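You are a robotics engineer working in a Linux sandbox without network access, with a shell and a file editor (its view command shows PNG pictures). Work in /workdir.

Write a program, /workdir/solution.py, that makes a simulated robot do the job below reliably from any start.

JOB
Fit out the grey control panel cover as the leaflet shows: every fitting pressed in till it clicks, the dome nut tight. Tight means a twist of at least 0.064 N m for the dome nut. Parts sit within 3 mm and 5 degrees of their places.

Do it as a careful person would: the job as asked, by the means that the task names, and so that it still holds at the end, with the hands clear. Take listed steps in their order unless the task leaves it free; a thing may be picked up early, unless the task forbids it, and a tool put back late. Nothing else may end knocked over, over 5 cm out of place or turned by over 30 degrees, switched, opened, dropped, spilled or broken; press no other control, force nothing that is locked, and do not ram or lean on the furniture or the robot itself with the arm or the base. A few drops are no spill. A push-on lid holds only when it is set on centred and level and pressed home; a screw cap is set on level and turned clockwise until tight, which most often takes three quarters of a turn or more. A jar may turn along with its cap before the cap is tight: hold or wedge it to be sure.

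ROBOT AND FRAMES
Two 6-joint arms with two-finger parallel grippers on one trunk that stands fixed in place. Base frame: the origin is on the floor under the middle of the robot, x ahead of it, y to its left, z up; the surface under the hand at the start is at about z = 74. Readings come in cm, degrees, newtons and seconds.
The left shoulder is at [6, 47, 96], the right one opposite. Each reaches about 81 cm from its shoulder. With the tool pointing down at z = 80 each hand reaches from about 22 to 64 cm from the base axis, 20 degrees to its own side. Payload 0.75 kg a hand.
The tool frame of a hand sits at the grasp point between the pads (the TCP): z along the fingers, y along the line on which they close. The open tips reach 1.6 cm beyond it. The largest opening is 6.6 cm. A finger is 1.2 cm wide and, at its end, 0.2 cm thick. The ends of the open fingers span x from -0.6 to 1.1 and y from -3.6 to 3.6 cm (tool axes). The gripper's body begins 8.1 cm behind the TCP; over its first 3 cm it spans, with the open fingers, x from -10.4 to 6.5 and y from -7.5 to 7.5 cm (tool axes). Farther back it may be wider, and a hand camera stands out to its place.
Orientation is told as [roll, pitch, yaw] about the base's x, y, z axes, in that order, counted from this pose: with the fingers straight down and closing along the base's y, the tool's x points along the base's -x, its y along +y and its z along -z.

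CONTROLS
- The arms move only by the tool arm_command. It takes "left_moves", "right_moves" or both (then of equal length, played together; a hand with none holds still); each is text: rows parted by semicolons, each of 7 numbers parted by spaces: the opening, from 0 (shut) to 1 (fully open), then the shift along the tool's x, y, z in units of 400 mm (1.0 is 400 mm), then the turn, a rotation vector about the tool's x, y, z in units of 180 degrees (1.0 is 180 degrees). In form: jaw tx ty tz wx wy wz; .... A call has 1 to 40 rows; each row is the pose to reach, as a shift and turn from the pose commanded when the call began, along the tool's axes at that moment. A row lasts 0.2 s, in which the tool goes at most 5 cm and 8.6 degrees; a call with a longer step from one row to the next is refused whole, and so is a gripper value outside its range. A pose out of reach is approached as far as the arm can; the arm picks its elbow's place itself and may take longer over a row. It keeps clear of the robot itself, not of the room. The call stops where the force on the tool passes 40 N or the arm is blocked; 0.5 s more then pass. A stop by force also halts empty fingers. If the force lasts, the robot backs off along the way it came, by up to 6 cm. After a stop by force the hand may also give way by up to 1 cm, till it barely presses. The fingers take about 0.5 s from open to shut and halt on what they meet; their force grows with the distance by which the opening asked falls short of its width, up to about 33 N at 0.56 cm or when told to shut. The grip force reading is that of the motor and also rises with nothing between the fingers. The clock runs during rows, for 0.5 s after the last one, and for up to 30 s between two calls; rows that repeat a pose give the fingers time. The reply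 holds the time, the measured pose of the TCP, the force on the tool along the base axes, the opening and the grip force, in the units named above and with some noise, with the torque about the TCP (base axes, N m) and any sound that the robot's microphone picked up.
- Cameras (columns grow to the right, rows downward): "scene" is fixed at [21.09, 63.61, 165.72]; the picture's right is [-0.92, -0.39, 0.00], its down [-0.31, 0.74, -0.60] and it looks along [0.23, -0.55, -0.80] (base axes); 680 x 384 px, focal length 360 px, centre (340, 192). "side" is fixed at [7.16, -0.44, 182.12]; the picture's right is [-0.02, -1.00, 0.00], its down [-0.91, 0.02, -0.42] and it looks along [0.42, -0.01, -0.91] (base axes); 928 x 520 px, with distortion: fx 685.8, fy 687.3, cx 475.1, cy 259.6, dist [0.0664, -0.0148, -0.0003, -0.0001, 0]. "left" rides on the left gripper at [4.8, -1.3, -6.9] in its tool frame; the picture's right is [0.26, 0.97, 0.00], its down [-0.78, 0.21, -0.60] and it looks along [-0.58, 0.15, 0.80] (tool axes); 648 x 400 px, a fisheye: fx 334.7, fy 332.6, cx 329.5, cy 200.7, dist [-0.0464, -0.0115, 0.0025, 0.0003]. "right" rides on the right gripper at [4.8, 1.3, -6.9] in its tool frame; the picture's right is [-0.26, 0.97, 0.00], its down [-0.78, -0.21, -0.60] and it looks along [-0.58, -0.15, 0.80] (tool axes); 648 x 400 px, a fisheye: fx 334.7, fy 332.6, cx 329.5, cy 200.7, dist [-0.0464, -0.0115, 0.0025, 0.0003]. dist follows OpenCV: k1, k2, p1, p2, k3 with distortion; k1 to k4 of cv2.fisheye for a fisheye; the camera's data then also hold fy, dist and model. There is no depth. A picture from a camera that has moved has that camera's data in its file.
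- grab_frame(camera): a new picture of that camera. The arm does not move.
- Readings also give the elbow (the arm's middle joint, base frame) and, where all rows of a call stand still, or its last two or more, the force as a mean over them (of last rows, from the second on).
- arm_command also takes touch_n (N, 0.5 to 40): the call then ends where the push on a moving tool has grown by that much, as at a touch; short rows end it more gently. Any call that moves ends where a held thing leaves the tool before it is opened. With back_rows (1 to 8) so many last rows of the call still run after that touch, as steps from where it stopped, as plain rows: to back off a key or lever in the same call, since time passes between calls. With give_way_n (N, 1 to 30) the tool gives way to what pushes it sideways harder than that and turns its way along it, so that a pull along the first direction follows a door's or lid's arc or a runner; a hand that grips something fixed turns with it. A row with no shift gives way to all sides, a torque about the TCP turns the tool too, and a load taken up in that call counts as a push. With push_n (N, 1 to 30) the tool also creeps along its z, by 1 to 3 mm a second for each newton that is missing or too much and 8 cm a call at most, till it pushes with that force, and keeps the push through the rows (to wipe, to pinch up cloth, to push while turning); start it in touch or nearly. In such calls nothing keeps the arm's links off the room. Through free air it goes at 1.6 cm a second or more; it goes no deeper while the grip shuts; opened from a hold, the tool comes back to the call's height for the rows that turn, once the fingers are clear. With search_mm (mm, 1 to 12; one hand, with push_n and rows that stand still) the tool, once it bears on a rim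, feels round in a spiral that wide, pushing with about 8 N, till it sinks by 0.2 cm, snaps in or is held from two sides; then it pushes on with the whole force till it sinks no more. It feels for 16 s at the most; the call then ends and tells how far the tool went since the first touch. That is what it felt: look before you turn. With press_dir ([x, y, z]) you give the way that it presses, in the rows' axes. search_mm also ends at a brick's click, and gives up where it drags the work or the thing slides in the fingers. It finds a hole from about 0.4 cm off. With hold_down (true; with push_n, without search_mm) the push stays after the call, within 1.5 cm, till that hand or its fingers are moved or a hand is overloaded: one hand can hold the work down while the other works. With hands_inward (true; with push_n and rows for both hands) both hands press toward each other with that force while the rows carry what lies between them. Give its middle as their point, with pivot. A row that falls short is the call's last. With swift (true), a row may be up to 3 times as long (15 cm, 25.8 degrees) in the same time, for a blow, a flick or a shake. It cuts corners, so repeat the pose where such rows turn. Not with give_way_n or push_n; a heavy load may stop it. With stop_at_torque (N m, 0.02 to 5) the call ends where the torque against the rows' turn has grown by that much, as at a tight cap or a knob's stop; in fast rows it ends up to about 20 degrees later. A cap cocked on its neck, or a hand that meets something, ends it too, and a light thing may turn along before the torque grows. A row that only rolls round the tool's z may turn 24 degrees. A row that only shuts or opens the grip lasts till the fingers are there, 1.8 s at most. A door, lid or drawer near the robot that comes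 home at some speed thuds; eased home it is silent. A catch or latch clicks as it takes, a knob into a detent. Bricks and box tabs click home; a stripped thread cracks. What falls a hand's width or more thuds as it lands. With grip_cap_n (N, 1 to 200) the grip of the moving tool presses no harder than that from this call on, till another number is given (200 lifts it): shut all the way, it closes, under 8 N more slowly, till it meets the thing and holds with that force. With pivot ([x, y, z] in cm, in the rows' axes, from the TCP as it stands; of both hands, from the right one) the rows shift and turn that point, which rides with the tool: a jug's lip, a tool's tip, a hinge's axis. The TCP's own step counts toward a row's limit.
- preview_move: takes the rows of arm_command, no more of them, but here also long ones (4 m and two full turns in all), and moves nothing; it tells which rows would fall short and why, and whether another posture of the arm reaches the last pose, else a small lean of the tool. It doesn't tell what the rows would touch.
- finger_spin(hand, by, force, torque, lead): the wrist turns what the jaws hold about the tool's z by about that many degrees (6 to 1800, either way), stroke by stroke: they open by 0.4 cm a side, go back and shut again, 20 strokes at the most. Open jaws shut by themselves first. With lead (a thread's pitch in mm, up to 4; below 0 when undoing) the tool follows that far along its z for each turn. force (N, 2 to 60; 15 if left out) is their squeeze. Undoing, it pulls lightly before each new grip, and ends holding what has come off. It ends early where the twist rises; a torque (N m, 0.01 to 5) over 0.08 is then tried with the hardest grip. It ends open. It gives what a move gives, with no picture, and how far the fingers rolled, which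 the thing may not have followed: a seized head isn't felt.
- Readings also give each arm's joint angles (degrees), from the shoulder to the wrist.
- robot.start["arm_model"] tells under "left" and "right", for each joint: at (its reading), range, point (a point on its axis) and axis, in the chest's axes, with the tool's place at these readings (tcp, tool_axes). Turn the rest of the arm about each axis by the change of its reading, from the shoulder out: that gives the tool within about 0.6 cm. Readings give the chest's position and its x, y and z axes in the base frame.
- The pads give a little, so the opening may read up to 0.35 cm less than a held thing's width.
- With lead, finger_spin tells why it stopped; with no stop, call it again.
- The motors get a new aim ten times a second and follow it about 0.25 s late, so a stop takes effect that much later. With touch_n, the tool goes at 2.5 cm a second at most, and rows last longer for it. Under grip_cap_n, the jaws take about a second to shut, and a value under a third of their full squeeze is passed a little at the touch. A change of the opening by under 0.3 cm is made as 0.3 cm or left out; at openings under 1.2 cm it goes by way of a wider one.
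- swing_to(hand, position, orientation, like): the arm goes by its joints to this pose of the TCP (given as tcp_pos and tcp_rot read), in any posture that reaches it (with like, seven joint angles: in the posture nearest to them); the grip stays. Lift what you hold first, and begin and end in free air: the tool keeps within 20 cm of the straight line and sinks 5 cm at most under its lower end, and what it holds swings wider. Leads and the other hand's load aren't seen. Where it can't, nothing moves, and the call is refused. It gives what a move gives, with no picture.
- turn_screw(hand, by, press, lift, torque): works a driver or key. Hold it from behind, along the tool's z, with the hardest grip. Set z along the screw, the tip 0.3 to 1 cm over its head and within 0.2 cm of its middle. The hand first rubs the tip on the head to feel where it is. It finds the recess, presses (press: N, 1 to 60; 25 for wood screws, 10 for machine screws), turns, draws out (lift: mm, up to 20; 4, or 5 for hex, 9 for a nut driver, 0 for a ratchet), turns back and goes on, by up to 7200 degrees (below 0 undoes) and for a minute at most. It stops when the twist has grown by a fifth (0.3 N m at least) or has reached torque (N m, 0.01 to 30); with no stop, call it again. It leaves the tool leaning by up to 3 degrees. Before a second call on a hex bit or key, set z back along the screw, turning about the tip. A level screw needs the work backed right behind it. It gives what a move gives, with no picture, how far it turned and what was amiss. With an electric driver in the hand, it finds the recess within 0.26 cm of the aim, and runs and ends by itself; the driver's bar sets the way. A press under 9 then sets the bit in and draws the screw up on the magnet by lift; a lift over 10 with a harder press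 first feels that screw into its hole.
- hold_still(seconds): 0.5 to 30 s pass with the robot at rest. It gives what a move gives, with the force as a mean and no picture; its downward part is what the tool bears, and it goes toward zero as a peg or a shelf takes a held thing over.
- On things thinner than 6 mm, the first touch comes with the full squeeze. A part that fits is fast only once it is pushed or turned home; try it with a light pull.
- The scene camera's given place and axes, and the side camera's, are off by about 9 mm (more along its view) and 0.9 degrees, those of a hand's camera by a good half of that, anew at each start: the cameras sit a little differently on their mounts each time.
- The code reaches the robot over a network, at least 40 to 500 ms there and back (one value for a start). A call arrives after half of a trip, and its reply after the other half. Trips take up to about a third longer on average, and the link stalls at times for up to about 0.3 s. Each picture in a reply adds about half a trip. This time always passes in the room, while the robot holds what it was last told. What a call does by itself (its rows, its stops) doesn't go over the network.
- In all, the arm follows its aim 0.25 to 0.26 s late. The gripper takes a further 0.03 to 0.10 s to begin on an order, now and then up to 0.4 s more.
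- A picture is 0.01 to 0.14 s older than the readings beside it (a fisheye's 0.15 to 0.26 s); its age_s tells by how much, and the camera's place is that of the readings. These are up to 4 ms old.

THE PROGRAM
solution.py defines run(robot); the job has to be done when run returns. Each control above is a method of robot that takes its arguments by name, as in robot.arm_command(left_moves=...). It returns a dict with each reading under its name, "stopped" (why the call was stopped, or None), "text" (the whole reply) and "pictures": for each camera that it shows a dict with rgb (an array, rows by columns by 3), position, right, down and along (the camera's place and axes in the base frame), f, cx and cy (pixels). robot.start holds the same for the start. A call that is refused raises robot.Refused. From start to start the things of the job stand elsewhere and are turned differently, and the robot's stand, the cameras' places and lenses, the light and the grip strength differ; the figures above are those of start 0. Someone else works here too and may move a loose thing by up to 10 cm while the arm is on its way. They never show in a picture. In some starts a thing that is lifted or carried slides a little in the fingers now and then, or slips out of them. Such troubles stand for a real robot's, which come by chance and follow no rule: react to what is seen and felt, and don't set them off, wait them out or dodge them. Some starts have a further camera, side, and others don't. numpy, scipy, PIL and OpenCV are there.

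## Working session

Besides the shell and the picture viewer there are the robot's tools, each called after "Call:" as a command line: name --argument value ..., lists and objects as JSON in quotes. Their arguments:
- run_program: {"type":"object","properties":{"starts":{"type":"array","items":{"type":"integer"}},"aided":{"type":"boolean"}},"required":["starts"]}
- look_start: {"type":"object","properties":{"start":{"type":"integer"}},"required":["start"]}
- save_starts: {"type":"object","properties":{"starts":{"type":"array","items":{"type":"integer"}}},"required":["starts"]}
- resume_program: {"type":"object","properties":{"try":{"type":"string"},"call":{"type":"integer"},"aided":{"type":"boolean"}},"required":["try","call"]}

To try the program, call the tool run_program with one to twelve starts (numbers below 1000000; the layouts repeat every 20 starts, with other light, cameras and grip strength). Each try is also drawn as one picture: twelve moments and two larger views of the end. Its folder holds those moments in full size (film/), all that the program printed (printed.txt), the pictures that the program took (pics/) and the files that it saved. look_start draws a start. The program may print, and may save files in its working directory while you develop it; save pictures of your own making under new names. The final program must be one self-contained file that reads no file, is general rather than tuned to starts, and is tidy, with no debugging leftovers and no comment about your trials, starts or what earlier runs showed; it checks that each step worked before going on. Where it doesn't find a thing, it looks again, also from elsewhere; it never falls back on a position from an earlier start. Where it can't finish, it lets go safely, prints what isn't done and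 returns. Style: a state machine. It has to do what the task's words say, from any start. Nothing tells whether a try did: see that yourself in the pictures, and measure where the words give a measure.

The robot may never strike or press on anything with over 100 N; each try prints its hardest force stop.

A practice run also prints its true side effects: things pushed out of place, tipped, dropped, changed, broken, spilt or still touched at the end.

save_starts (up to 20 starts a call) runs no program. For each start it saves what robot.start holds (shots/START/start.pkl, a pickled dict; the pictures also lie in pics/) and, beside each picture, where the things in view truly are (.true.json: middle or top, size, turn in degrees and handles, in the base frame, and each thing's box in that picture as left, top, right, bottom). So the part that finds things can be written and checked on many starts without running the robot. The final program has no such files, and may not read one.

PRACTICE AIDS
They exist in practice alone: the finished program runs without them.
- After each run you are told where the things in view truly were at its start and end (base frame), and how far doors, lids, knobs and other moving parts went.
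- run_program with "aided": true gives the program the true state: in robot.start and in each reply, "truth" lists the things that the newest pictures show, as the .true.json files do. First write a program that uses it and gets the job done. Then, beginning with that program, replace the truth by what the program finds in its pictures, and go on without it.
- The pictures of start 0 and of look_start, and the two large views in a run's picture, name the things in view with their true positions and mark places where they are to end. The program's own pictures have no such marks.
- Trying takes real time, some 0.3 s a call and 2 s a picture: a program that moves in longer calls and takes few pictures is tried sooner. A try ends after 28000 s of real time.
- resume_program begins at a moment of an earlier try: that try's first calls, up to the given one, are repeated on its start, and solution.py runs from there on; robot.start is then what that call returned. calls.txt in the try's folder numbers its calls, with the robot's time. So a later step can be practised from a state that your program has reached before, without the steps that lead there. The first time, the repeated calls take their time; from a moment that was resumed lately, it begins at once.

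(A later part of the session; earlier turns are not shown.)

```bash
cd /workdir; cat src/c_vision.py src/d_arms.py
```

```text
# ------------------------------------------------------------------ vision
# A body is a list of convex patches with a pose in the camera's frame. Its
# outlines are drawn, the matching colour steps are sought across them in the
# picture, and the pose is bent until both agree.

HIDDEN = -1                                  # label of pixels that tell nothing


class Picture:
    def __init__(self, data):
        self.data = data
        self.rgb = data["rgb"].astype(np.float32)
        self.height, self.width = self.rgb.shape[:2]
        axes = np.column_stack([data["right"], data["down"], data["along"]])
        self.pose = frame(Rotation.from_matrix(axes).as_matrix(), data["position"])
        self.fisheye = data.get("model") == "fisheye"
        self.focal = np.array([data["f"], data.get("fy", data["f"])])
        self.centre = np.array([data["cx"], data["cy"]]) - 0.5
        self.gain = np.ones(3)               # colour cast and exposure
        self._blurred = {}

    def blurred(self, sigma):
        if sigma not in self._blurred:
            self._blurred[sigma] = cv2.GaussianBlur(self.rgb, (0, 0), sigma)
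        return self._blurred[sigma]

    def project(self, points):
        """Pixels of points given in the camera's frame."""
        xy, z = points[..., :2], points[..., 2]
        k = self.data.get("dist")
        if self.fisheye:
            r = np.maximum(np.hypot(xy[..., 0], xy[..., 1]), 1e-9)
            a = np.minimum(np.arctan2(r, z), 1.9)
            a2 = a * a
            xy = xy * (a * (1 + a2 * (k[0] + a2 * (k[1] + a2 * (k[2] + a2 * k[3])))) / r)[..., None]
        else:
            xy = xy / np.maximum(z, 1.0)[..., None]
            if k is not None:
                r2 = np.minimum((xy * xy).sum(-1), 1.5)
                xy = xy * (1 + r2 * (k[0] + r2 * (k[1] + r2 * k[4])))[..., None]
        return self.centre + self.focal * xy

    def hidden(self, masks):
        """The pixels under the masks: polygons, each with a margin (px)."""
        covered = np.zeros((self.height, self.width), np.uint8)
        for polygon, margin in masks:
            polygon = np.round(polygon * 8).astype(np.int32)
            cv2.fillPoly(covered, [polygon], 1, shift=3)
            cv2.polylines(covered, [polygon], True, 1, 2 * margin + 1, shift=3)
        return covered > 0

    def inside(self, pixels, margin=3):
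        ok = ((pixels >= margin) & (pixels <= (self.width - 1 - margin, self.height - 1 - margin))).all(-1)
        if self.fisheye:
            ok &= np.linalg.norm(pixels - self.centre, axis=-1) < 0.98 * self.focal[0]
        return ok


def sample(image, pixels):
    pixels = pixels.astype(np.float32)
    return cv2.remap(image, pixels[..., 0], pixels[..., 1], cv2.INTER_LINEAR,
                     borderMode=cv2.BORDER_REPLICATE)


def outline(points, eye, spacing):
    """Points along the outline of a convex patch as seen from the eye, with
    the two corners and the fraction that each is interpolated from."""
    rays = points - eye
    flat = rays[:, :2] / np.maximum(np.abs(rays[:, 2:]), 0.05)
    first = cv2.convexHull(flat.astype(np.float32), returnPoints=False)[:, 0]
    second = np.roll(first, -1)
    unit = rays / np.linalg.norm(rays, axis=1)[:, None]
    count = np.ceil(np.linalg.norm(unit[second] - unit[first], axis=1) / spacing).astype(int).clip(1)
    side = np.repeat(np.arange(len(first)), count)
    fraction = (np.arange(len(side)) - (np.cumsum(count) - count)[side]) / count[side]
    return first[side], second[side], fraction


class Drawing:
    """The bodies as the camera should see them: a label for each pixel and
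    points along each visible edge. Later bodies cover earlier ones."""

    def __init__(self, picture, bodies, masks=(), alone=False, spacing=5.0):
        """Edges of bodies drawn `alone` are told by their own colour only, whatever lies behind."""
        self.picture, self.labels = picture, np.zeros((picture.height, picture.width), np.int16)
        self.alone = alone
        self.patches, self.owners = [Patch(None, "table")], [-1]
        rims = []
        for index, (patches, pose) in enumerate(bodies):
            eye = inverse(pose)[:3, 3]
            for patch in patches:
                label, fills = len(self.patches), []
                self.patches.append(patch)
                self.owners.append(index)
                for number, points in enumerate(patch.shapes):
                    i, j, f = outline(points, eye, spacing / picture.focal[0])
                    rim = points[i] + (points[j] - points[i]) * f[:, None]
                    pixels = picture.project(apply(pose, rim))
                    fills.append(np.round(pixels * 8).astype(np.int32))
                    rims.append((label, rim, pixels, np.column_stack([np.full(len(i), number), i, j, f])))
                self._fill(fills, label)
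        self.labels[picture.hidden(masks)] = HIDDEN
        self._find_edges(rims)

    def _fill(self, polygons, label):
        """Paints where all the polygons overlap: a bore shows its depth only
        where both of its ends line up."""
        if len(polygons) == 1:
            cv2.fillPoly(self.labels, polygons, label, shift=3)
            return
        count = np.zeros(self.labels.shape, np.uint8)
        for polygon in polygons:
            count += cv2.fillPoly(np.zeros_like(count), [polygon], 1, shift=3)
        self.labels[count == len(polygons)] = label

    def label_at(self, pixels):
        at = np.round(pixels).astype(int)
        return self.labels[at[:, 1].clip(0, self.picture.height - 1), at[:, 0].clip(0, self.picture.width - 1)]

    def _find_edges(self, rims):
        label = np.concatenate([np.full(len(r[1]), r[0]) for r in rims])
        start = np.concatenate([r[2] for r in rims])
        along = np.concatenate([np.roll(r[2], -1, 0) - r[2] for r in rims])
        middle = np.concatenate([(r[1] + np.roll(r[1], -1, 0)) / 2 for r in rims])
        centre = np.concatenate([np.broadcast_to(r[2].mean(0), r[2].shape) for r in rims])
        source = np.concatenate([r[3] for r in rims])
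        pixels = start + along / 2
        length = np.linalg.norm(along, axis=1)
        normal = along[:, ::-1] * (1, -1) / np.maximum(length, 1e-6)[:, None]
        normal *= np.sign(((pixels - centre) * normal).sum(1))[:, None]
        inner, outer = self.label_at(pixels - 1.7 * normal), self.label_at(pixels + 1.7 * normal)
        self.colours = np.array([COLOURS[p.colour] for p in self.patches], np.float32)
        step = self.colours[label] - self.colours[outer]
        trust = np.array([p.trust for p in self.patches])[label] * np.minimum(length / 5.0, 1.0)
        keep = ((inner == label) & (outer != label) & (outer != HIDDEN) & (outer < label) & (trust > 0)
                & (self.label_at(pixels + 4 * normal) != HIDDEN)
                & (self.alone | (np.linalg.norm(step, axis=1) > 28)) & self.picture.inside(pixels))
        self.points, self.pixels, self.normal = middle[keep], pixels[keep], normal[keep]
        self.label, self.step, self.trust = label[keep], step[keep], trust[keep]
        self.owner = np.array(self.owners)[self.label]
        self.source, self.outer = source[keep], outer[keep]

    def learn_colours(self):
        """Takes each patch's colour from the picture, shade included."""
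        for label in np.unique(self.label):
            seen = self.picture.rgb[self.labels == label]
            if len(seen) > 30:
                self.colours[label] = np.median(seen, axis=0) / self.picture.gain

    def contrast(self, inner, outer, index):
        """How much the colours met just inside and outside of edge points look like those edges."""
        if self.alone:
            own = self.colours[self.label[index]][:, None]
            near, far = (np.linalg.norm(rgb - own, axis=2) for rgb in (inner, outer))
            scale = 0.5 * np.linalg.norm(own, axis=2) + 25
            return np.clip(far - near, 0, None) / scale / (1 + (near / (0.5 * far + 0.3 * scale)) ** 4)
        size = np.linalg.norm(self.step[index], axis=1)[:, None]
        slope = np.einsum("nkc,nc->nk", inner - outer, self.step[index] / size)
        agree = slope / (np.linalg.norm(inner - outer, axis=2) + 3.0)
        return np.clip(slope / size, 0, None) * np.clip(agree, 0, 1) ** 2

    def seek(self, reach):
        """How far outward of each edge point the picture shows the expected
        colour step (px), and how clearly (0 to 1)."""
        offsets = np.arange(-reach - 2, reach + 2.01, 0.5)
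        if not len(self.pixels):
            return np.zeros(0), np.zeros(0)
        line = self.pixels[:, None] + offsets[None, :, None] * self.normal[:, None]
        values = sample(self.picture.blurred(0.6), line) / self.picture.gain
        score = self.contrast(values[:, :-4], values[:, 4:], slice(None))
        offsets = offsets[2:-2]
        peak = (score[:, 1:-1] >= score[:, :-2]) & (score[:, 1:-1] > score[:, 2:])
        merit = np.minimum(score[:, 1:-1], 0.5) * peak * (1 - 0.5 * (offsets[1:-1] / (reach + 1)) ** 2)
        best = merit.argmax(1) + 1
        rows = np.arange(len(best))
        a, b, c = score[rows, best - 1], score[rows, best], score[rows, best + 1]
        found = offsets[best] + 0.25 * np.clip((a - c) / np.minimum(a - 2 * b + c, -1e-6), -1, 1)
        clarity = np.clip((b - 0.06) / 0.2, 0, 1) * (merit[rows, best - 1] > 0)
        return found, clarity

    def search(self, pivot, spread):
        """The twist about the pivot that lays the chosen edges best on the
        picture. Each small group of edge points scores every shift nearby;
        twists drawn at random, ever nearer the best, collect those scores."""
        index = np.flatnonzero(self.chosen)
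        index = index[::1 + len(index) // 450]
        cell = np.floor(self.pixels[index] / 70).astype(int) @ (1, 100)
        _, group = np.unique(cell, return_inverse=True)
        member = (group == np.arange(group.max() + 1)[:, None]).astype(np.float32)
        middles = member @ self.seen[index] / member.sum(1)[:, None]
        across = [pixel_jacobian(self.picture, middles, np.array(d, float), pivot) for d in ((1, 0), (0, 1))]
        size_px = np.median(np.linalg.norm(np.hstack(across) * np.tile(spread, 2), axis=1))
        pitch = 2 if size_px < 12 else 3 if size_px < 30 else 4
        half = int(np.clip(2.2 * size_px / pitch, 5, 22))
        image = self.picture.blurred(0.5 * pitch) / self.picture.gain.astype(np.float32)
        grid = np.arange(-half, half + 1) * pitch
        at = self.pixels[index, None] + np.stack(np.meshgrid(grid, grid), -1).reshape(-1, 2)
        span = 0.8 * pitch * self.normal[index, None]
        score = self.contrast(sample(image, at - span), sample(image, at + span), index)
        score = np.minimum(score / 0.42, 1) * self.picture.inside(at, 0)
        maps = ((member * self.trust[index]) @ score).reshape(-1, len(grid), len(grid)).astype(np.float32)
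        rng = np.random.default_rng(0)
        best, rows = np.zeros((1, 6)), np.arange(len(maps))
        for blur, scatter, count in ((1.6, 1.0, 30000), (1.0, 0.35, 15000), (0.6, 0.15, 6000), (0.3, 0.06, 3000)):
            soft = np.pad([cv2.GaussianBlur(m, (0, 0), blur) for m in maps], ((0, 0), (1, 1), (1, 1)))
            twists = np.vstack([best, best[rng.integers(len(best), size=count)]
                                + rng.normal(size=(count, 6)) * scatter * np.asarray(spread)])
            u, v = ((twists @ j.T / pitch + half + 1.5).astype(int).clip(0, 2 * half + 2) for j in across)
            total = soft[rows, v, u].sum(1) * (1 - 0.008 * ((twists / spread) ** 2).sum(1))
            best = twists[np.argsort(-total)[:40]]
        return best[0]

    def measure_gain(self):
        """Sets the picture's colour gain from its large, plain faces."""
        labels = self.labels[::6, ::6]
        plain = np.array([p.colour in ("cover", "board") for p in self.patches] + [False])[labels]
        if plain.sum() > 40:
            ratio = self.picture.rgb[::6, ::6][plain] / self.colours[labels[plain]]
            self.picture.gain = np.clip(np.median(ratio, axis=0), 0.4, 1.6)


def pixel_jacobian(picture, points, normal, pivot):
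    """How far each point moves along its normal (px) for a small twist about
    the pivot frame; the points and the pivot are in the camera's frame."""
    base = picture.project(points)
    slope = np.stack([((picture.project(points + 1e-3 * axis) - base) * normal).sum(1) * 1e3
                      for axis in pivot[:3, :3].T], 1)
    local = apply(inverse(pivot), points)
    return np.hstack([slope, np.cross(local, slope) * math.pi / 180])


def fit(picture, bodies, moving, pivot, spread, masks=(), reaches=(10, 5, 3, 2), coarse=False, alone=False):
    """Moves the bodies numbered in `moving` as one until they match the picture.

    `spread` is how far they are thought to be off, as a twist about `pivot`.
    Returns the motion (camera frame), the covariance of that twist and
    the final drawing, whose `score` is the share of their edges that was confirmed.
    """
    motion, weight = np.eye(4), np.diag(1 / np.asarray(spread, float) ** 2)
    information = weight

    def draw():
        moved = [(p, motion @ pose if i in moving else pose) for i, (p, pose) in enumerate(bodies)]
        result = Drawing(picture, moved, masks, alone)
        if alone:
            result.learn_colours()
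        result.chosen = np.isin(result.owner, moving)
        poses = np.array([pose for _, pose in moved])[result.owner]
        result.seen = np.einsum("nij,nj->ni", poses[:, :3, :3], result.points) + poses[:, :3, 3]
        return result

    def solve(jacobian, offset, trust, scale):
        prior = to_twist(inverse(pivot) @ motion @ pivot)
        twist = np.zeros(6)
        for soften in (4.0, 2.0, 1.0, 1.0):
            w = trust / (1 + ((offset - jacobian @ twist) / (scale * soften)) ** 2) ** 2
            normal_matrix = (jacobian.T * w) @ jacobian / 4.0 + weight
            twist = np.linalg.solve(normal_matrix, (jacobian.T * w) @ offset / 4.0 - weight @ prior)
        return pivot @ from_twist(prior + twist) @ inverse(pivot), normal_matrix

    drawing = draw()
    drawing.measure_gain()
    if coarse and drawing.chosen.sum() > 8:
        motion = pivot @ from_twist(drawing.search(pivot, spread)) @ inverse(pivot)
        drawing = draw()
        drawing.measure_gain()
    for reach in reaches:
        use = drawing.chosen
        if use.sum() > 5:
            offset, clarity = drawing.seek(reach)
            jacobian = pixel_jacobian(picture, drawing.seen[use], drawing.normal[use], pivot)
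            motion, information = solve(jacobian, offset[use], (drawing.trust * clarity)[use], 0.7 + 0.25 * reach)
            drawing = draw()
    drawing.offset, drawing.clarity = drawing.seek(3)
    drawing.matched = (np.abs(drawing.offset) < 1.6) & (drawing.clarity > 0.3)
    trust = drawing.trust * drawing.chosen
    drawing.score = (trust * drawing.matched).sum() / (trust.sum() + 1.0)
    return motion, np.linalg.inv(information), drawing


def silhouettes(picture, patches, pose, margin):
    """Masks that hide a body, given in the camera's frame, from a fit."""
    masks = []
    for patch in patches:
        points = apply(pose, patch.shapes[0])
        i, j, f = outline(points, np.zeros(3), 0.03)
        masks.append((picture.project(points[i] + (points[j] - points[i]) * f[:, None]), margin))
    return masks


def tint(rgb):
    """Hue and brightness, scaled so that a step of 1 is a clear difference."""
    rgb = np.maximum(rgb, 0) + 6.0
    total = rgb.sum(-1, keepdims=True)
    return np.concatenate([rgb / total / 0.05, np.log(total) / 0.45], -1).astype(np.float32)


class TopView:
    """A picture laid on a level plane: rows run along x and columns along y."""

    def __init__(self, picture, camera, height, masks=(), pitch=0.4, x=(20, 90), y=(-60, 65)):
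        self.corner, self.pitch = np.array([x[0], y[0]], float), pitch
        xs, ys = np.meshgrid(np.arange(*x, pitch), np.arange(*y, pitch), indexing="ij")
        points = apply(inverse(camera), np.stack([xs, ys, np.full_like(xs, height)], -1))
        pixels = picture.project(points)
        hidden = picture.hidden(masks).astype(np.float32)
        self.valid = picture.inside(pixels) & (points[..., 2] > 1) & (sample(hidden, pixels) == 0)
        self.rgb = sample(picture.blurred(1.0), pixels)
        green = self.valid & (self.rgb[..., 1] > 1.04 * self.rgb[..., [0, 2]].max(-1))
        if green.sum() > 50:
            self.rgb /= np.median(self.rgb[green], axis=0) / COLOURS["table"]

    def find(self, patches, yaws, radius=26.0):
        """Where a body's colours match best: x, y, yaw."""
        half = int(radius / self.pitch)
        names = sorted({p.colour for p in patches if "side" not in p.colour})
        seen = tint(self.rgb)
        evidence = [(np.exp(-0.5 * ((seen - tint(np.array(COLOURS[n]))) ** 2).sum(-1) / 1.7) - 0.3) * self.valid
                    for n in names]
        size = [cv2.getOptimalDFTSize(n + 2 * half) for n in self.valid.shape]
        spectra = [np.fft.rfft2(e, size) for e in evidence]
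        best = (-np.inf,)
        for yaw in yaws:
            labels = np.full((2 * half + 1,) * 2, -1, np.int16)
            for patch in patches:
                if patch.colour in names:
                    flat = half - apply(level(0, 0, 0, yaw), patch.shapes[0])[:, 1::-1] / self.pitch
                    hull = cv2.convexHull(np.round(flat * 8).astype(np.int32))
                    cv2.fillPoly(labels, [hull], names.index(patch.colour), shift=3)
            areas = [labels == i for i in range(len(names))]
            total = sum(s * np.fft.rfft2(a / math.sqrt(a.sum() + 20), size) for s, a in zip(spectra, areas))
            score = np.fft.irfft2(total, size)[half:half + self.valid.shape[0], half:half + self.valid.shape[1]]
            at = np.unravel_index(score.argmax(), score.shape)
            best = max(best, (score[at], *(self.corner + self.pitch * np.array(at)), yaw))
        return best[1:]
# -------------------------------------------------------------------- arms

FULL_OPENING = 6.59
CRUISE = 85.5                                # height of the fingertips on their way
SAG = np.array([0.0, -0.35, -0.15, 0.0, 0.0, 0.0])       # how far a motor's aim leads its joint at rest
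PLAY = np.array([0.1, 0.85, 0.5, 0.15, 0.25, 0.15])      # and by how much more while it moves
STIFFNESS = np.array([43.0, 265.0, 227.0, 10.4, 37.0, 10.4])     # of the joints, N m per radian


class Survey:
    """A Kalman filter over the zero errors of the joints and over the places
    (x, y, z, yaw) of the two boards and the cover."""

    ZEROS = {"left": slice(0, 6), "right": slice(6, 12)}
    PLACES = {"left": slice(12, 16), "right": slice(16, 20), "cover": slice(20, 24)}
    NOISE = np.array([0.1, 0.1, 0.1, 0.3, 0.3, 0.3])

    def __init__(self):
        self.state = np.zeros(24)
        self.covariance = np.diag(np.r_[np.tile([1.5, 1.2, 1.5, 3.0, 3.0, 2.0], 2), np.ones(12)] ** 2)

    def zero(self, side):
        return self.state[self.ZEROS[side]]

    def place(self, name):
        return level(*self.state[self.PLACES[name]])

    def locate(self, name, place, spread):
        """Forgets where a thing was and starts again from a rough place."""
        slot = self.PLACES[name]
        self.state[slot] = place
        self.covariance[slot, :] = self.covariance[:, slot] = 0.0
        self.covariance[slot, slot] = np.diag(np.square(spread))

    def _mismatch(self, state, arm, name, seen):
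        """The twist about the fingertips from where a thing should be to where it was seen."""
        hand = forward(arm.side, arm.joints + state[self.ZEROS[arm.side]])
        pivot = shift(*apply(hand, FINGERTIP))
        return to_twist(inverse(pivot) @ hand @ seen @ inverse(level(*state[self.PLACES[name]])) @ pivot)

    def _slope(self, state, arm, name, seen):
        base, slope = self._mismatch(state, arm, name, seen), np.zeros((6, 24))
        for i in np.r_[self.ZEROS[arm.side], self.PLACES[name]]:
            slope[:, i] = (self._mismatch(state + 1e-4 * np.eye(24)[i], arm, name, seen) - base) / 1e-4
        return base, slope

    def spread(self, arm, name):
        """How far a thing may be seen off its place, as a twist about the fingertips."""
        _, slope = self._slope(self.state, arm, name, inverse(arm.pose) @ self.place(name))
        return np.sqrt(np.diag(slope @ self.covariance @ slope.T) + self.NOISE ** 2)

    def update(self, arm, name, seen, covariance):
        state = self.state
        for _ in range(3):
            mismatch, slope = self._slope(state, arm, name, seen)
            total = slope @ self.covariance @ slope.T + covariance + np.diag(self.NOISE ** 2)
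            gain = self.covariance @ slope.T @ np.linalg.inv(total)
            state = self.state - gain @ (mismatch + slope @ (self.state - state))
        self.state, self.covariance = state, self.covariance - gain @ total @ gain.T


class Arm:
    """One arm. Goals are true poses: the joints' zero errors and their
    friction are allowed for on the way to the motors."""

    def __init__(self, robot, side, survey):
        self.robot, self.side, self.survey = robot, side, survey
        self.read(robot.start)
        self.aim, self.slack = self.joints + SAG, np.zeros(6)
        self.jaw = min(self.opening, FULL_OPENING)
        self.mount = None                    # the tool's pose in its camera's frame

    def read(self, reply):
        axes = Rotation.from_euler("xyz", reply[self.side + "_tcp_rot"], degrees=True).as_matrix() @ DOWN
        self.reading = frame(axes, reply[self.side + "_tcp_pos"])
        self.joints = backward(self.side, self.reading)
        self.opening = reply[self.side + "_gripper_width"]
        self.force = np.array(reply.get(self.side + "_mean force", reply[self.side + "_ft_force"]))

    @property
    def pose(self):
        return forward(self.side, self.joints + self.survey.zero(self.side))

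    @property
    def tip(self):
        return apply(self.pose, FINGERTIP)

    def joints_for(self, pose):
        return backward(self.side, pose) - self.survey.zero(self.side)

    def send(self, aims, **options):
        """Plays the motors' aims as rows, with more rows where a step is too long."""
        path = [(self.aim, forward(self.side, self.aim))]
        for aim in aims:
            start = path[-1][0]
            step = to_twist(inverse(path[-1][1]) @ forward(self.side, aim))
            count = 1 + int(max(np.linalg.norm(step[:3]) / 4.5, np.linalg.norm(step[3:]) / 7.8))
            path += [(q, forward(self.side, q)) for q in np.linspace(start, aim, count + 1)[1:]]
        for first in range(0, len(path) - 1, 40):
            base, rows = inverse(path[first][1]), []
            for self.aim, pose in path[first + 1:first + 41]:
                twist = to_twist(base @ pose) / (40, 40, 40, 180, 180, 180)
                rows.append(" ".join(f"{value:.6f}" for value in (self.jaw / FULL_OPENING, *twist)))
            reply = self.robot.arm_command(**{self.side + "_moves": ";".join(rows)}, **options)
            self.read(reply)
            if reply["stopped"] or "push_n" in options:
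                self.aim = self.joints + SAG + PLAY * self.slack
                break
        return reply

    def follow(self, path, **options):
        """Moves through a list of joint readings, leading each joint by its friction."""
        before, previous, aims = self.joints, self.joints, []
        for q in path:
            self.slack = np.clip(self.slack + (q - previous) / (0.03 + 0.1 * PLAY), -1, 1)
            aims.append(q + SAG + PLAY * self.slack)
            previous = q
        reply = self.send(aims + aims[-1:], **options)
        lead = self.aim - self.joints - SAG
        stuck = np.abs(self.joints - before) < 0.1
        self.slack = np.where(stuck, np.clip(lead / PLAY, -1, 1), self.slack)
        far = np.abs(self.joints - before).max() > 8
        self.aim = self.aim - (0.8 if far else 0.4) * (lead - PLAY * self.slack)
        return reply

    def line(self, start, goal, step):
        distance = np.linalg.norm(to_twist(inverse(start) @ goal) * (1, 1, 1, 0.4, 0.4, 0.4))
        return [self.joints_for(between(start, goal, f)) for f in np.linspace(0, 1, 2 + int(distance / step))[1:]]

    def move(self, goal, step=1.0, **options):
        """Goes straight to a pose."""
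        return self.follow(self.line(self.pose, goal, step), **options)

    def settle(self, goal, sideways, upward, tries=4):
        """Goes straight to a pose, and again until the fingertips are that near it."""
        for _ in range(tries):
            self.move(goal)
            miss = self.tip - apply(goal, FINGERTIP)
            if np.hypot(*miss[:2]) < sideways and abs(miss[2]) < upward:
                return True
        return False

    def travel(self, goal, height=CRUISE, path=()):
        """Rises, swings over by the joints and comes down on the goal from above."""
        start = forward(self.side, path[-1] + self.survey.zero(self.side)) if len(path) else self.pose
        low, high = (apply(p, FINGERTIP)[2] for p in (start, goal))
        up, over = shift(z=max(height - low, 0.0)) @ start, shift(z=max(height - high, 1.0)) @ goal
        a, b = backward(self.side, up), backward(self.side, over)
        count = 3 + int(max(np.linalg.norm(up[:3, 3] - over[:3, 3]) / 3.2, np.abs(b - a).max() / 6.0))
        swing = [forward(self.side, a + (b - a) * (f - 0.1 * math.sin(2 * math.pi * f)))
                 for f in np.linspace(0, 1, count + 1)[1:]]
        swing = [self.joints_for(shift(z=max(height - apply(p, FINGERTIP)[2], 0.0)) @ p) for p in swing]
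        return self.follow(list(path) + self.line(start, up, 2.0) + swing + self.line(over, goal, 1.5))

    def grip(self, opening, rows=2, **options):
        self.jaw = min(opening, FULL_OPENING)
        return self.send([self.aim] * rows, **options)

    def yielding(self, force):
        """How far the joints give, in degrees, when the fingertips push with a force (N)."""
        lever = tip_jacobian(self.side, self.joints) * 0.573
        return np.degrees(lever.T @ force / STIFFNESS)
```

```bash
cd /workdir; cat src/e_kit.py src/f_bench.py
```

```text
# ---------------------------------------------------------------- fittings

# Half sizes where the fingers take a fitting (one for a round one), its height, the length of its peg,
# and how far from its middle two fingertips can press on it.
Size = namedtuple("Size", "half height peg rim")
SIZES = {
    "rivet": Size((0.8,), 1.0, 1.3, 0.1), "grommet": Size((1.35,), 1.0, 0.9, 0.95),
    "collar": Size((2.2,), 0.9, 0.8, 1.55), "red lamp": Size((0.95,), 1.6, 1.2, 0.35),
    "yellow lamp": Size((0.95,), 1.6, 1.2, 0.35), "green lamp": Size((0.95,), 1.6, 1.2, 0.35),
    "stop button": Size((1.6,), 1.8, 1.3, 0.5), "key": Size((1.2, 1.6), 1.3, 1.35, 0.3),
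    "gland": Size((1.3, 1.3), 1.9, 1.2, 0.55), "grille": Size((2.0, 2.8), 1.0, 1.0, 0.9),
    "bezel": Size((2.8, 4.5), 1.0, 1.0, 2.2), "window": Size((2.1, 3.75), 0.7, 1.35, 0.9),
    "nut": Size((1.37, 1.19), 1.8, 0.0, 0.0),
}
STANDS_ON = {"nut": "gland", "stop button": "collar", "window": "bezel"}
SEAT_HEIGHT = {"nut": 0.95, "stop button": 0.9, "window": 1.0}


class Fitting:
    def __init__(self, step, kind, board, pocket, hole):
        self.step, self.kind, self.size, self.looks = step, kind, SIZES[kind], LOOKS[kind]
        self.carrier, self.pose = board, shift(*pocket)      # what it is on, and where on that
        self.seat = shift(*hole, SEAT_HEIGHT.get(kind, 0.0))
        self.whole = (peg(kind, self.size.peg) if self.size.peg else []) + self.looks
        self.round = len(self.size.half) == 1
        self.done = False


# The hand's heading and lean in the fitting's frame, where its tips are, how wide the thing is there, a cost.
# A skewed hand comes at it aslant by so many degrees, and the fitting turns square between the pads.
Grasp = namedtuple("Grasp", "heading lean tip width cost skew", defaults=(0,))


def grasps(part, skews=(0,)):
    """The ways to take an upright fitting. A round one may be turned at will."""
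    half = part.size.half
    for lean in range(-35, 41, 5):
        height = 0.2 + 0.5 * abs(math.sin(math.radians(lean))) + (0.35 if part.kind == "stop button" else 0.0)
        if part.round:
            yield Grasp(0, lean, (0, 0, height), 2 * half[0], 0.0)
        elif part.kind == "nut":
            for heading in range(0, 360, 60):
                yield Grasp(heading, lean, (0, 0, height), 2 * half[1], (lean / 3) ** 2)
        elif part.kind == "bezel":
            for (heading, ahead), end in itertools.product(((0, 1), (180, -1)), (1, -1)):
                yield Grasp(heading, lean, (ahead * lean / 75, end * 3.835, height), 1.29, 0.0)
        elif part.kind == "window":
            for heading, along, skew in itertools.product((90, 270), (0, 1.3, -1.3, 2.4, -2.4), skews):
                if abs(along) + abs(skew) / 25 < 2.5:
                    yield Grasp(heading, lean, (0, along, height), 2 * half[0], along ** 2 / 3 + abs(skew) / 2, skew)
        else:
            for heading, across in ((0, 1), (90, 0), (180, 1), (270, 0)):
                yield Grasp(heading, lean, (0, 0, height), 2 * half[across], 0.3 * half[across])


def hand_on(pose, grasp, skew=0):
    return pose @ leaning(grasp.heading + skew, grasp.lean, grasp.tip)


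def strain(side, pose):
    """How awkward a tool pose is for an arm; infinite beyond its reach."""
    q, reach = backward(side, pose), stretch(side, pose)
    if reach > 59.6 or q[4] < 12 or abs(q[5]) > 163 or abs(q[3]) > 110:
        return math.inf
    outward, lever, _ = turn(2, -q[0]) @ pose[:3, 2] * HAND
    lean = math.degrees(math.acos(-pose[2, 2]))
    return ((max(reach - 55, 0) / 2) ** 2 + (max(25 - q[4], 0) / 8) ** 2 + (lever / 5) ** 2 + (lean / 20) ** 2
            + (min(outward, 0) / 3) ** 2)


def turns(part):
    """The turns about its own axis that leave a fitting as it was."""
    period = 10 if part.round else {"gland": 90, "nut": 60}.get(part.kind, 360)
    return [level(0, 0, 0, yaw) for yaw in range(0, 360, period)]


Plan = namedtuple("Plan", "cost side grasp source target")


def plan_move(part, sides, source, target, free=False):
    """The easiest arm and grasp to take a fitting from one pose to another.
    `source` and `target` of the plan are the turns to give those poses."""
    best = Plan(math.inf, None, None, None, None)
    for side in sides:
        for grasp in grasps(part, range(-30, 31, 10) if free else (0,)):
            ends = []
            for pose, choices, skew in ((source, turns(part) if part.round else [np.eye(4)], grasp.skew),
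                                        (target, turns(part), 0)):
                hands = [hand_on(pose @ choice, grasp, skew) for choice in choices]
                ends.append([(cost, backward(side, hand)[5], choice) for hand, choice in zip(hands, choices)
                             if (cost := strain(side, hand)) < 30])
            for first, second in itertools.product(*ends):
                cost = (grasp.cost + (min(grasp.lean + 15, 0) / 7) ** 2 + 0.6 * first[0] + second[0]
                        + (abs(first[1] - second[1]) + abs(first[1])) / 200)
                if cost < best.cost:
                    best = Plan(cost, side, grasp, first[2], second[2])
    return best


def plan_push(part, sides, seat):
    """The easiest arm and grasp to press on a fitting with both fingertips."""
    best = Plan(math.inf, None, None, np.eye(4), np.eye(4))
    for side, heading, lean in itertools.product(sides, range(0, 360, 10), range(-35, 36, 5)):
        width = 2 * part.size.rim / (max(abs(math.sin(math.radians(heading))), 0.1) if part.kind == "bezel" else 1)
        low_corner = turn(2, heading)[:, 0] * 0.5 * math.copysign(min(abs(lean) / 10, 1), lean)
        grasp = Grasp(heading, lean, low_corner + (0, 0, part.size.height + 0.5 * abs(math.sin(math.radians(lean)))),
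                      max(width - 0.2, 0.0), 0.0)
        hand = hand_on(seat, grasp)
        cost = strain(side, hand) + (max(stretch(side, hand) - 53, 0) / 2) ** 2 + abs(backward(side, hand)[5]) / 60
        if width < 6.0 and cost < best.cost:
            best = best._replace(cost=cost, side=side, grasp=grasp)
    return best
# --------------------------------------------------------------- the bench

TABLE, BOARD_TOP, COVER_TOP = 74.0, 76.2, 79.3
OUTWARD = {"left": 1, "right": -1}


class View:
    """A picture from a hand's camera, with that hand's fingers masked."""

    def __init__(self, robot, arm):
        self.picture = Picture(robot.grab_frame(camera=arm.side)["pictures"][arm.side])
        self.arm, self.hand = arm, arm.pose
        self.masks = [] if arm.mount is None else silhouettes(self.picture, fingers(arm.opening), arm.mount, 3)

    @property
    def camera(self):
        return self.hand @ inverse(self.arm.mount)


class Bench:
    """What is known of the work: where the boards, the cover and the fittings are."""

    def __init__(self, robot):
        self.robot, self.survey = robot, Survey()
        self.arms = {side: Arm(robot, side, self.survey) for side in ("left", "right")}
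        self.parts = [Fitting(*entry) for entry in KIT]

    def on(self, carrier):
        return [part for part in self.parts if part.carrier == carrier]

    def where(self, part):
        return part.pose if part.carrier == "table" else self.survey.place(part.carrier) @ part.pose

    def bodies(self, carrier, eye):
        """A board or the cover and the fittings on it, the farthest from the eye first."""
        base = BOARDS.get(carrier) or COVER + [
            Patch([apply(part.seat, HOLES[part.kind])], "dark") for part in self.parts if part.kind not in STANDS_ON]
        parts = sorted(self.on(carrier), key=lambda p: -round(math.dist(p.pose[:2, 3], eye[:2])))
        return [(base, np.eye(4))] + [(part.looks, part.pose) for part in parts], parts

    def calibrate(self, view):
        """Finds how the camera sits on its hand from the outlines of the fingers."""
        arm, best = view.arm, (0.0, None)
        given = inverse(view.picture.pose) @ arm.reading
        for depth in (0.0, 0.8, -0.8, 1.6, -1.6):
            guess = shift(z=depth) @ given
            motion, _, drawing = fit(view.picture, [(fingers(arm.opening), guess)], [0], np.eye(4),
                                     (0.4, 0.4, 0.6, 0.4, 0.4, 0.4), reaches=(14, 10, 7, 5, 3, 2), coarse=True)
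            best = max(best, (drawing.score, motion @ guess), key=lambda entry: entry[0])
            if best[0] > 0.85:
                break
        if best[0] > 0.7:
            arm.mount = best[1]
            view.masks = silhouettes(view.picture, fingers(arm.opening), arm.mount, 3)
        return best[0] > 0.7

    def search(self, view, carrier):
        """Seeks a board or the cover anywhere in a picture, and notes its rough place."""
        if carrier == "cover":
            height, x, y, yaws = COVER_TOP, (30, 72), (-25, 35), range(-20, 21, 5)
        else:
            height, x, y, yaws = BOARD_TOP, (20, 90), sorted((0, 70 * OUTWARD[carrier])), range(-60, 61, 5)
        bodies, _ = self.bodies(carrier, np.zeros(3))
        top = TopView(view.picture, view.camera, height, view.masks, x=x, y=y)
        x, y, yaw = top.find([p for patches, pose in bodies for p in placed(patches, pose)], yaws)
        return level(x, y, height, yaw)

    def measure(self, view, carrier, guess=None, masks=()):
        """The pose of a board or the cover as this view shows it, or None.
        The survey learns from it. A guess stands for a thing that is not yet known."""
        arm, to_camera = view.arm, inverse(view.camera)
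        if guess is None:
            pose, spread = self.survey.place(carrier), 1.5 * self.survey.spread(arm, carrier)
            pivot = shift(*apply(view.hand, FINGERTIP))
        else:
            pose, spread = guess, np.array([1.0, 1.0, 1.2, 3.0, 3.0, 3.0])
            pivot = shift(*apply(guess, (-7, 6 * OUTWARD[carrier], 0) if carrier in BOARDS else (0, 0, 0)))
        bodies, _ = self.bodies(carrier, apply(inverse(pose), view.camera[:3, 3]))
        bodies = [(patches, to_camera @ pose @ own) for patches, own in bodies]
        for coarse in (spread[:3].max() > 0.3, True):
            motion, covariance, drawing = fit(view.picture, bodies, range(len(bodies)), to_camera @ pivot, spread,
                                              list(view.masks) + list(masks), coarse=coarse)
            view.drawing = drawing
            if drawing.score > 0.6:
                break
            spread = np.maximum(2 * spread, (0.6, 0.6, 0.6, 1.5, 1.5, 1.5))
        else:
            return None
        seen = inverse(arm.mount) @ motion @ to_camera @ pose
        if guess is not None:
            self.survey.locate(carrier, (*guess[:3, 3], yaw_of(guess)), (5.0, 5.0, 0.3, 10.0))
            arms = np.cross(pivot[:3, 3] - apply(view.hand, FINGERTIP), np.eye(3)).T * math.pi / 180
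            carry = np.block([[np.eye(3), arms], [np.zeros((3, 3)), np.eye(3)]])
            covariance = carry @ covariance @ carry.T
        self.survey.update(arm, carrier, seen, covariance)
        view.hand = arm.pose
        return view.hand @ seen

    def refine(self, view, part, base, spread, coarse=False):
        """Fits one fitting alone, on a board or the cover whose pose is known.
        Returns its pose and how well it matched."""
        to_camera = inverse(view.camera)
        bodies, parts = self.bodies(part.carrier, apply(inverse(base), view.camera[:3, 3]))
        bodies = [(patches, to_camera @ base @ own) for patches, own in bodies]
        index = 1 + parts.index(part)
        motion, _, view.drawing = fit(view.picture, bodies, [index], bodies[index][1], spread, view.masks,
                                      reaches=(6, 4, 3, 2), coarse=coarse)
        return view.camera @ motion @ bodies[index][1], view.drawing.score

    def in_hand(self, view, part, spread):
        """Fits the held fitting. Returns its pose in the hand and how well it matched."""
        mount = view.arm.mount
        motion, _, view.drawing = fit(view.picture, [(part.whole, mount @ part.pose)], [0], mount @ shift(*FINGERTIP),
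                                      spread, view.masks, reaches=(6, 4, 3, 2), coarse=True, alone=True)
        return inverse(mount) @ motion @ mount @ part.pose, view.drawing.score

    def loose(self, view, part, spread):
        """Fits a fitting that is on nothing known. Returns its pose and how well it matched."""
        pose = inverse(view.camera) @ part.pose
        pivot = inverse(view.camera) @ shift(*part.pose[:3, 3])
        motion, _, view.drawing = fit(view.picture, [(part.whole, pose)], [0], pivot, spread, view.masks,
                                      reaches=(6, 4, 3, 2), coarse=True, alone=True)
        return view.camera @ motion @ pose, view.drawing.score
```

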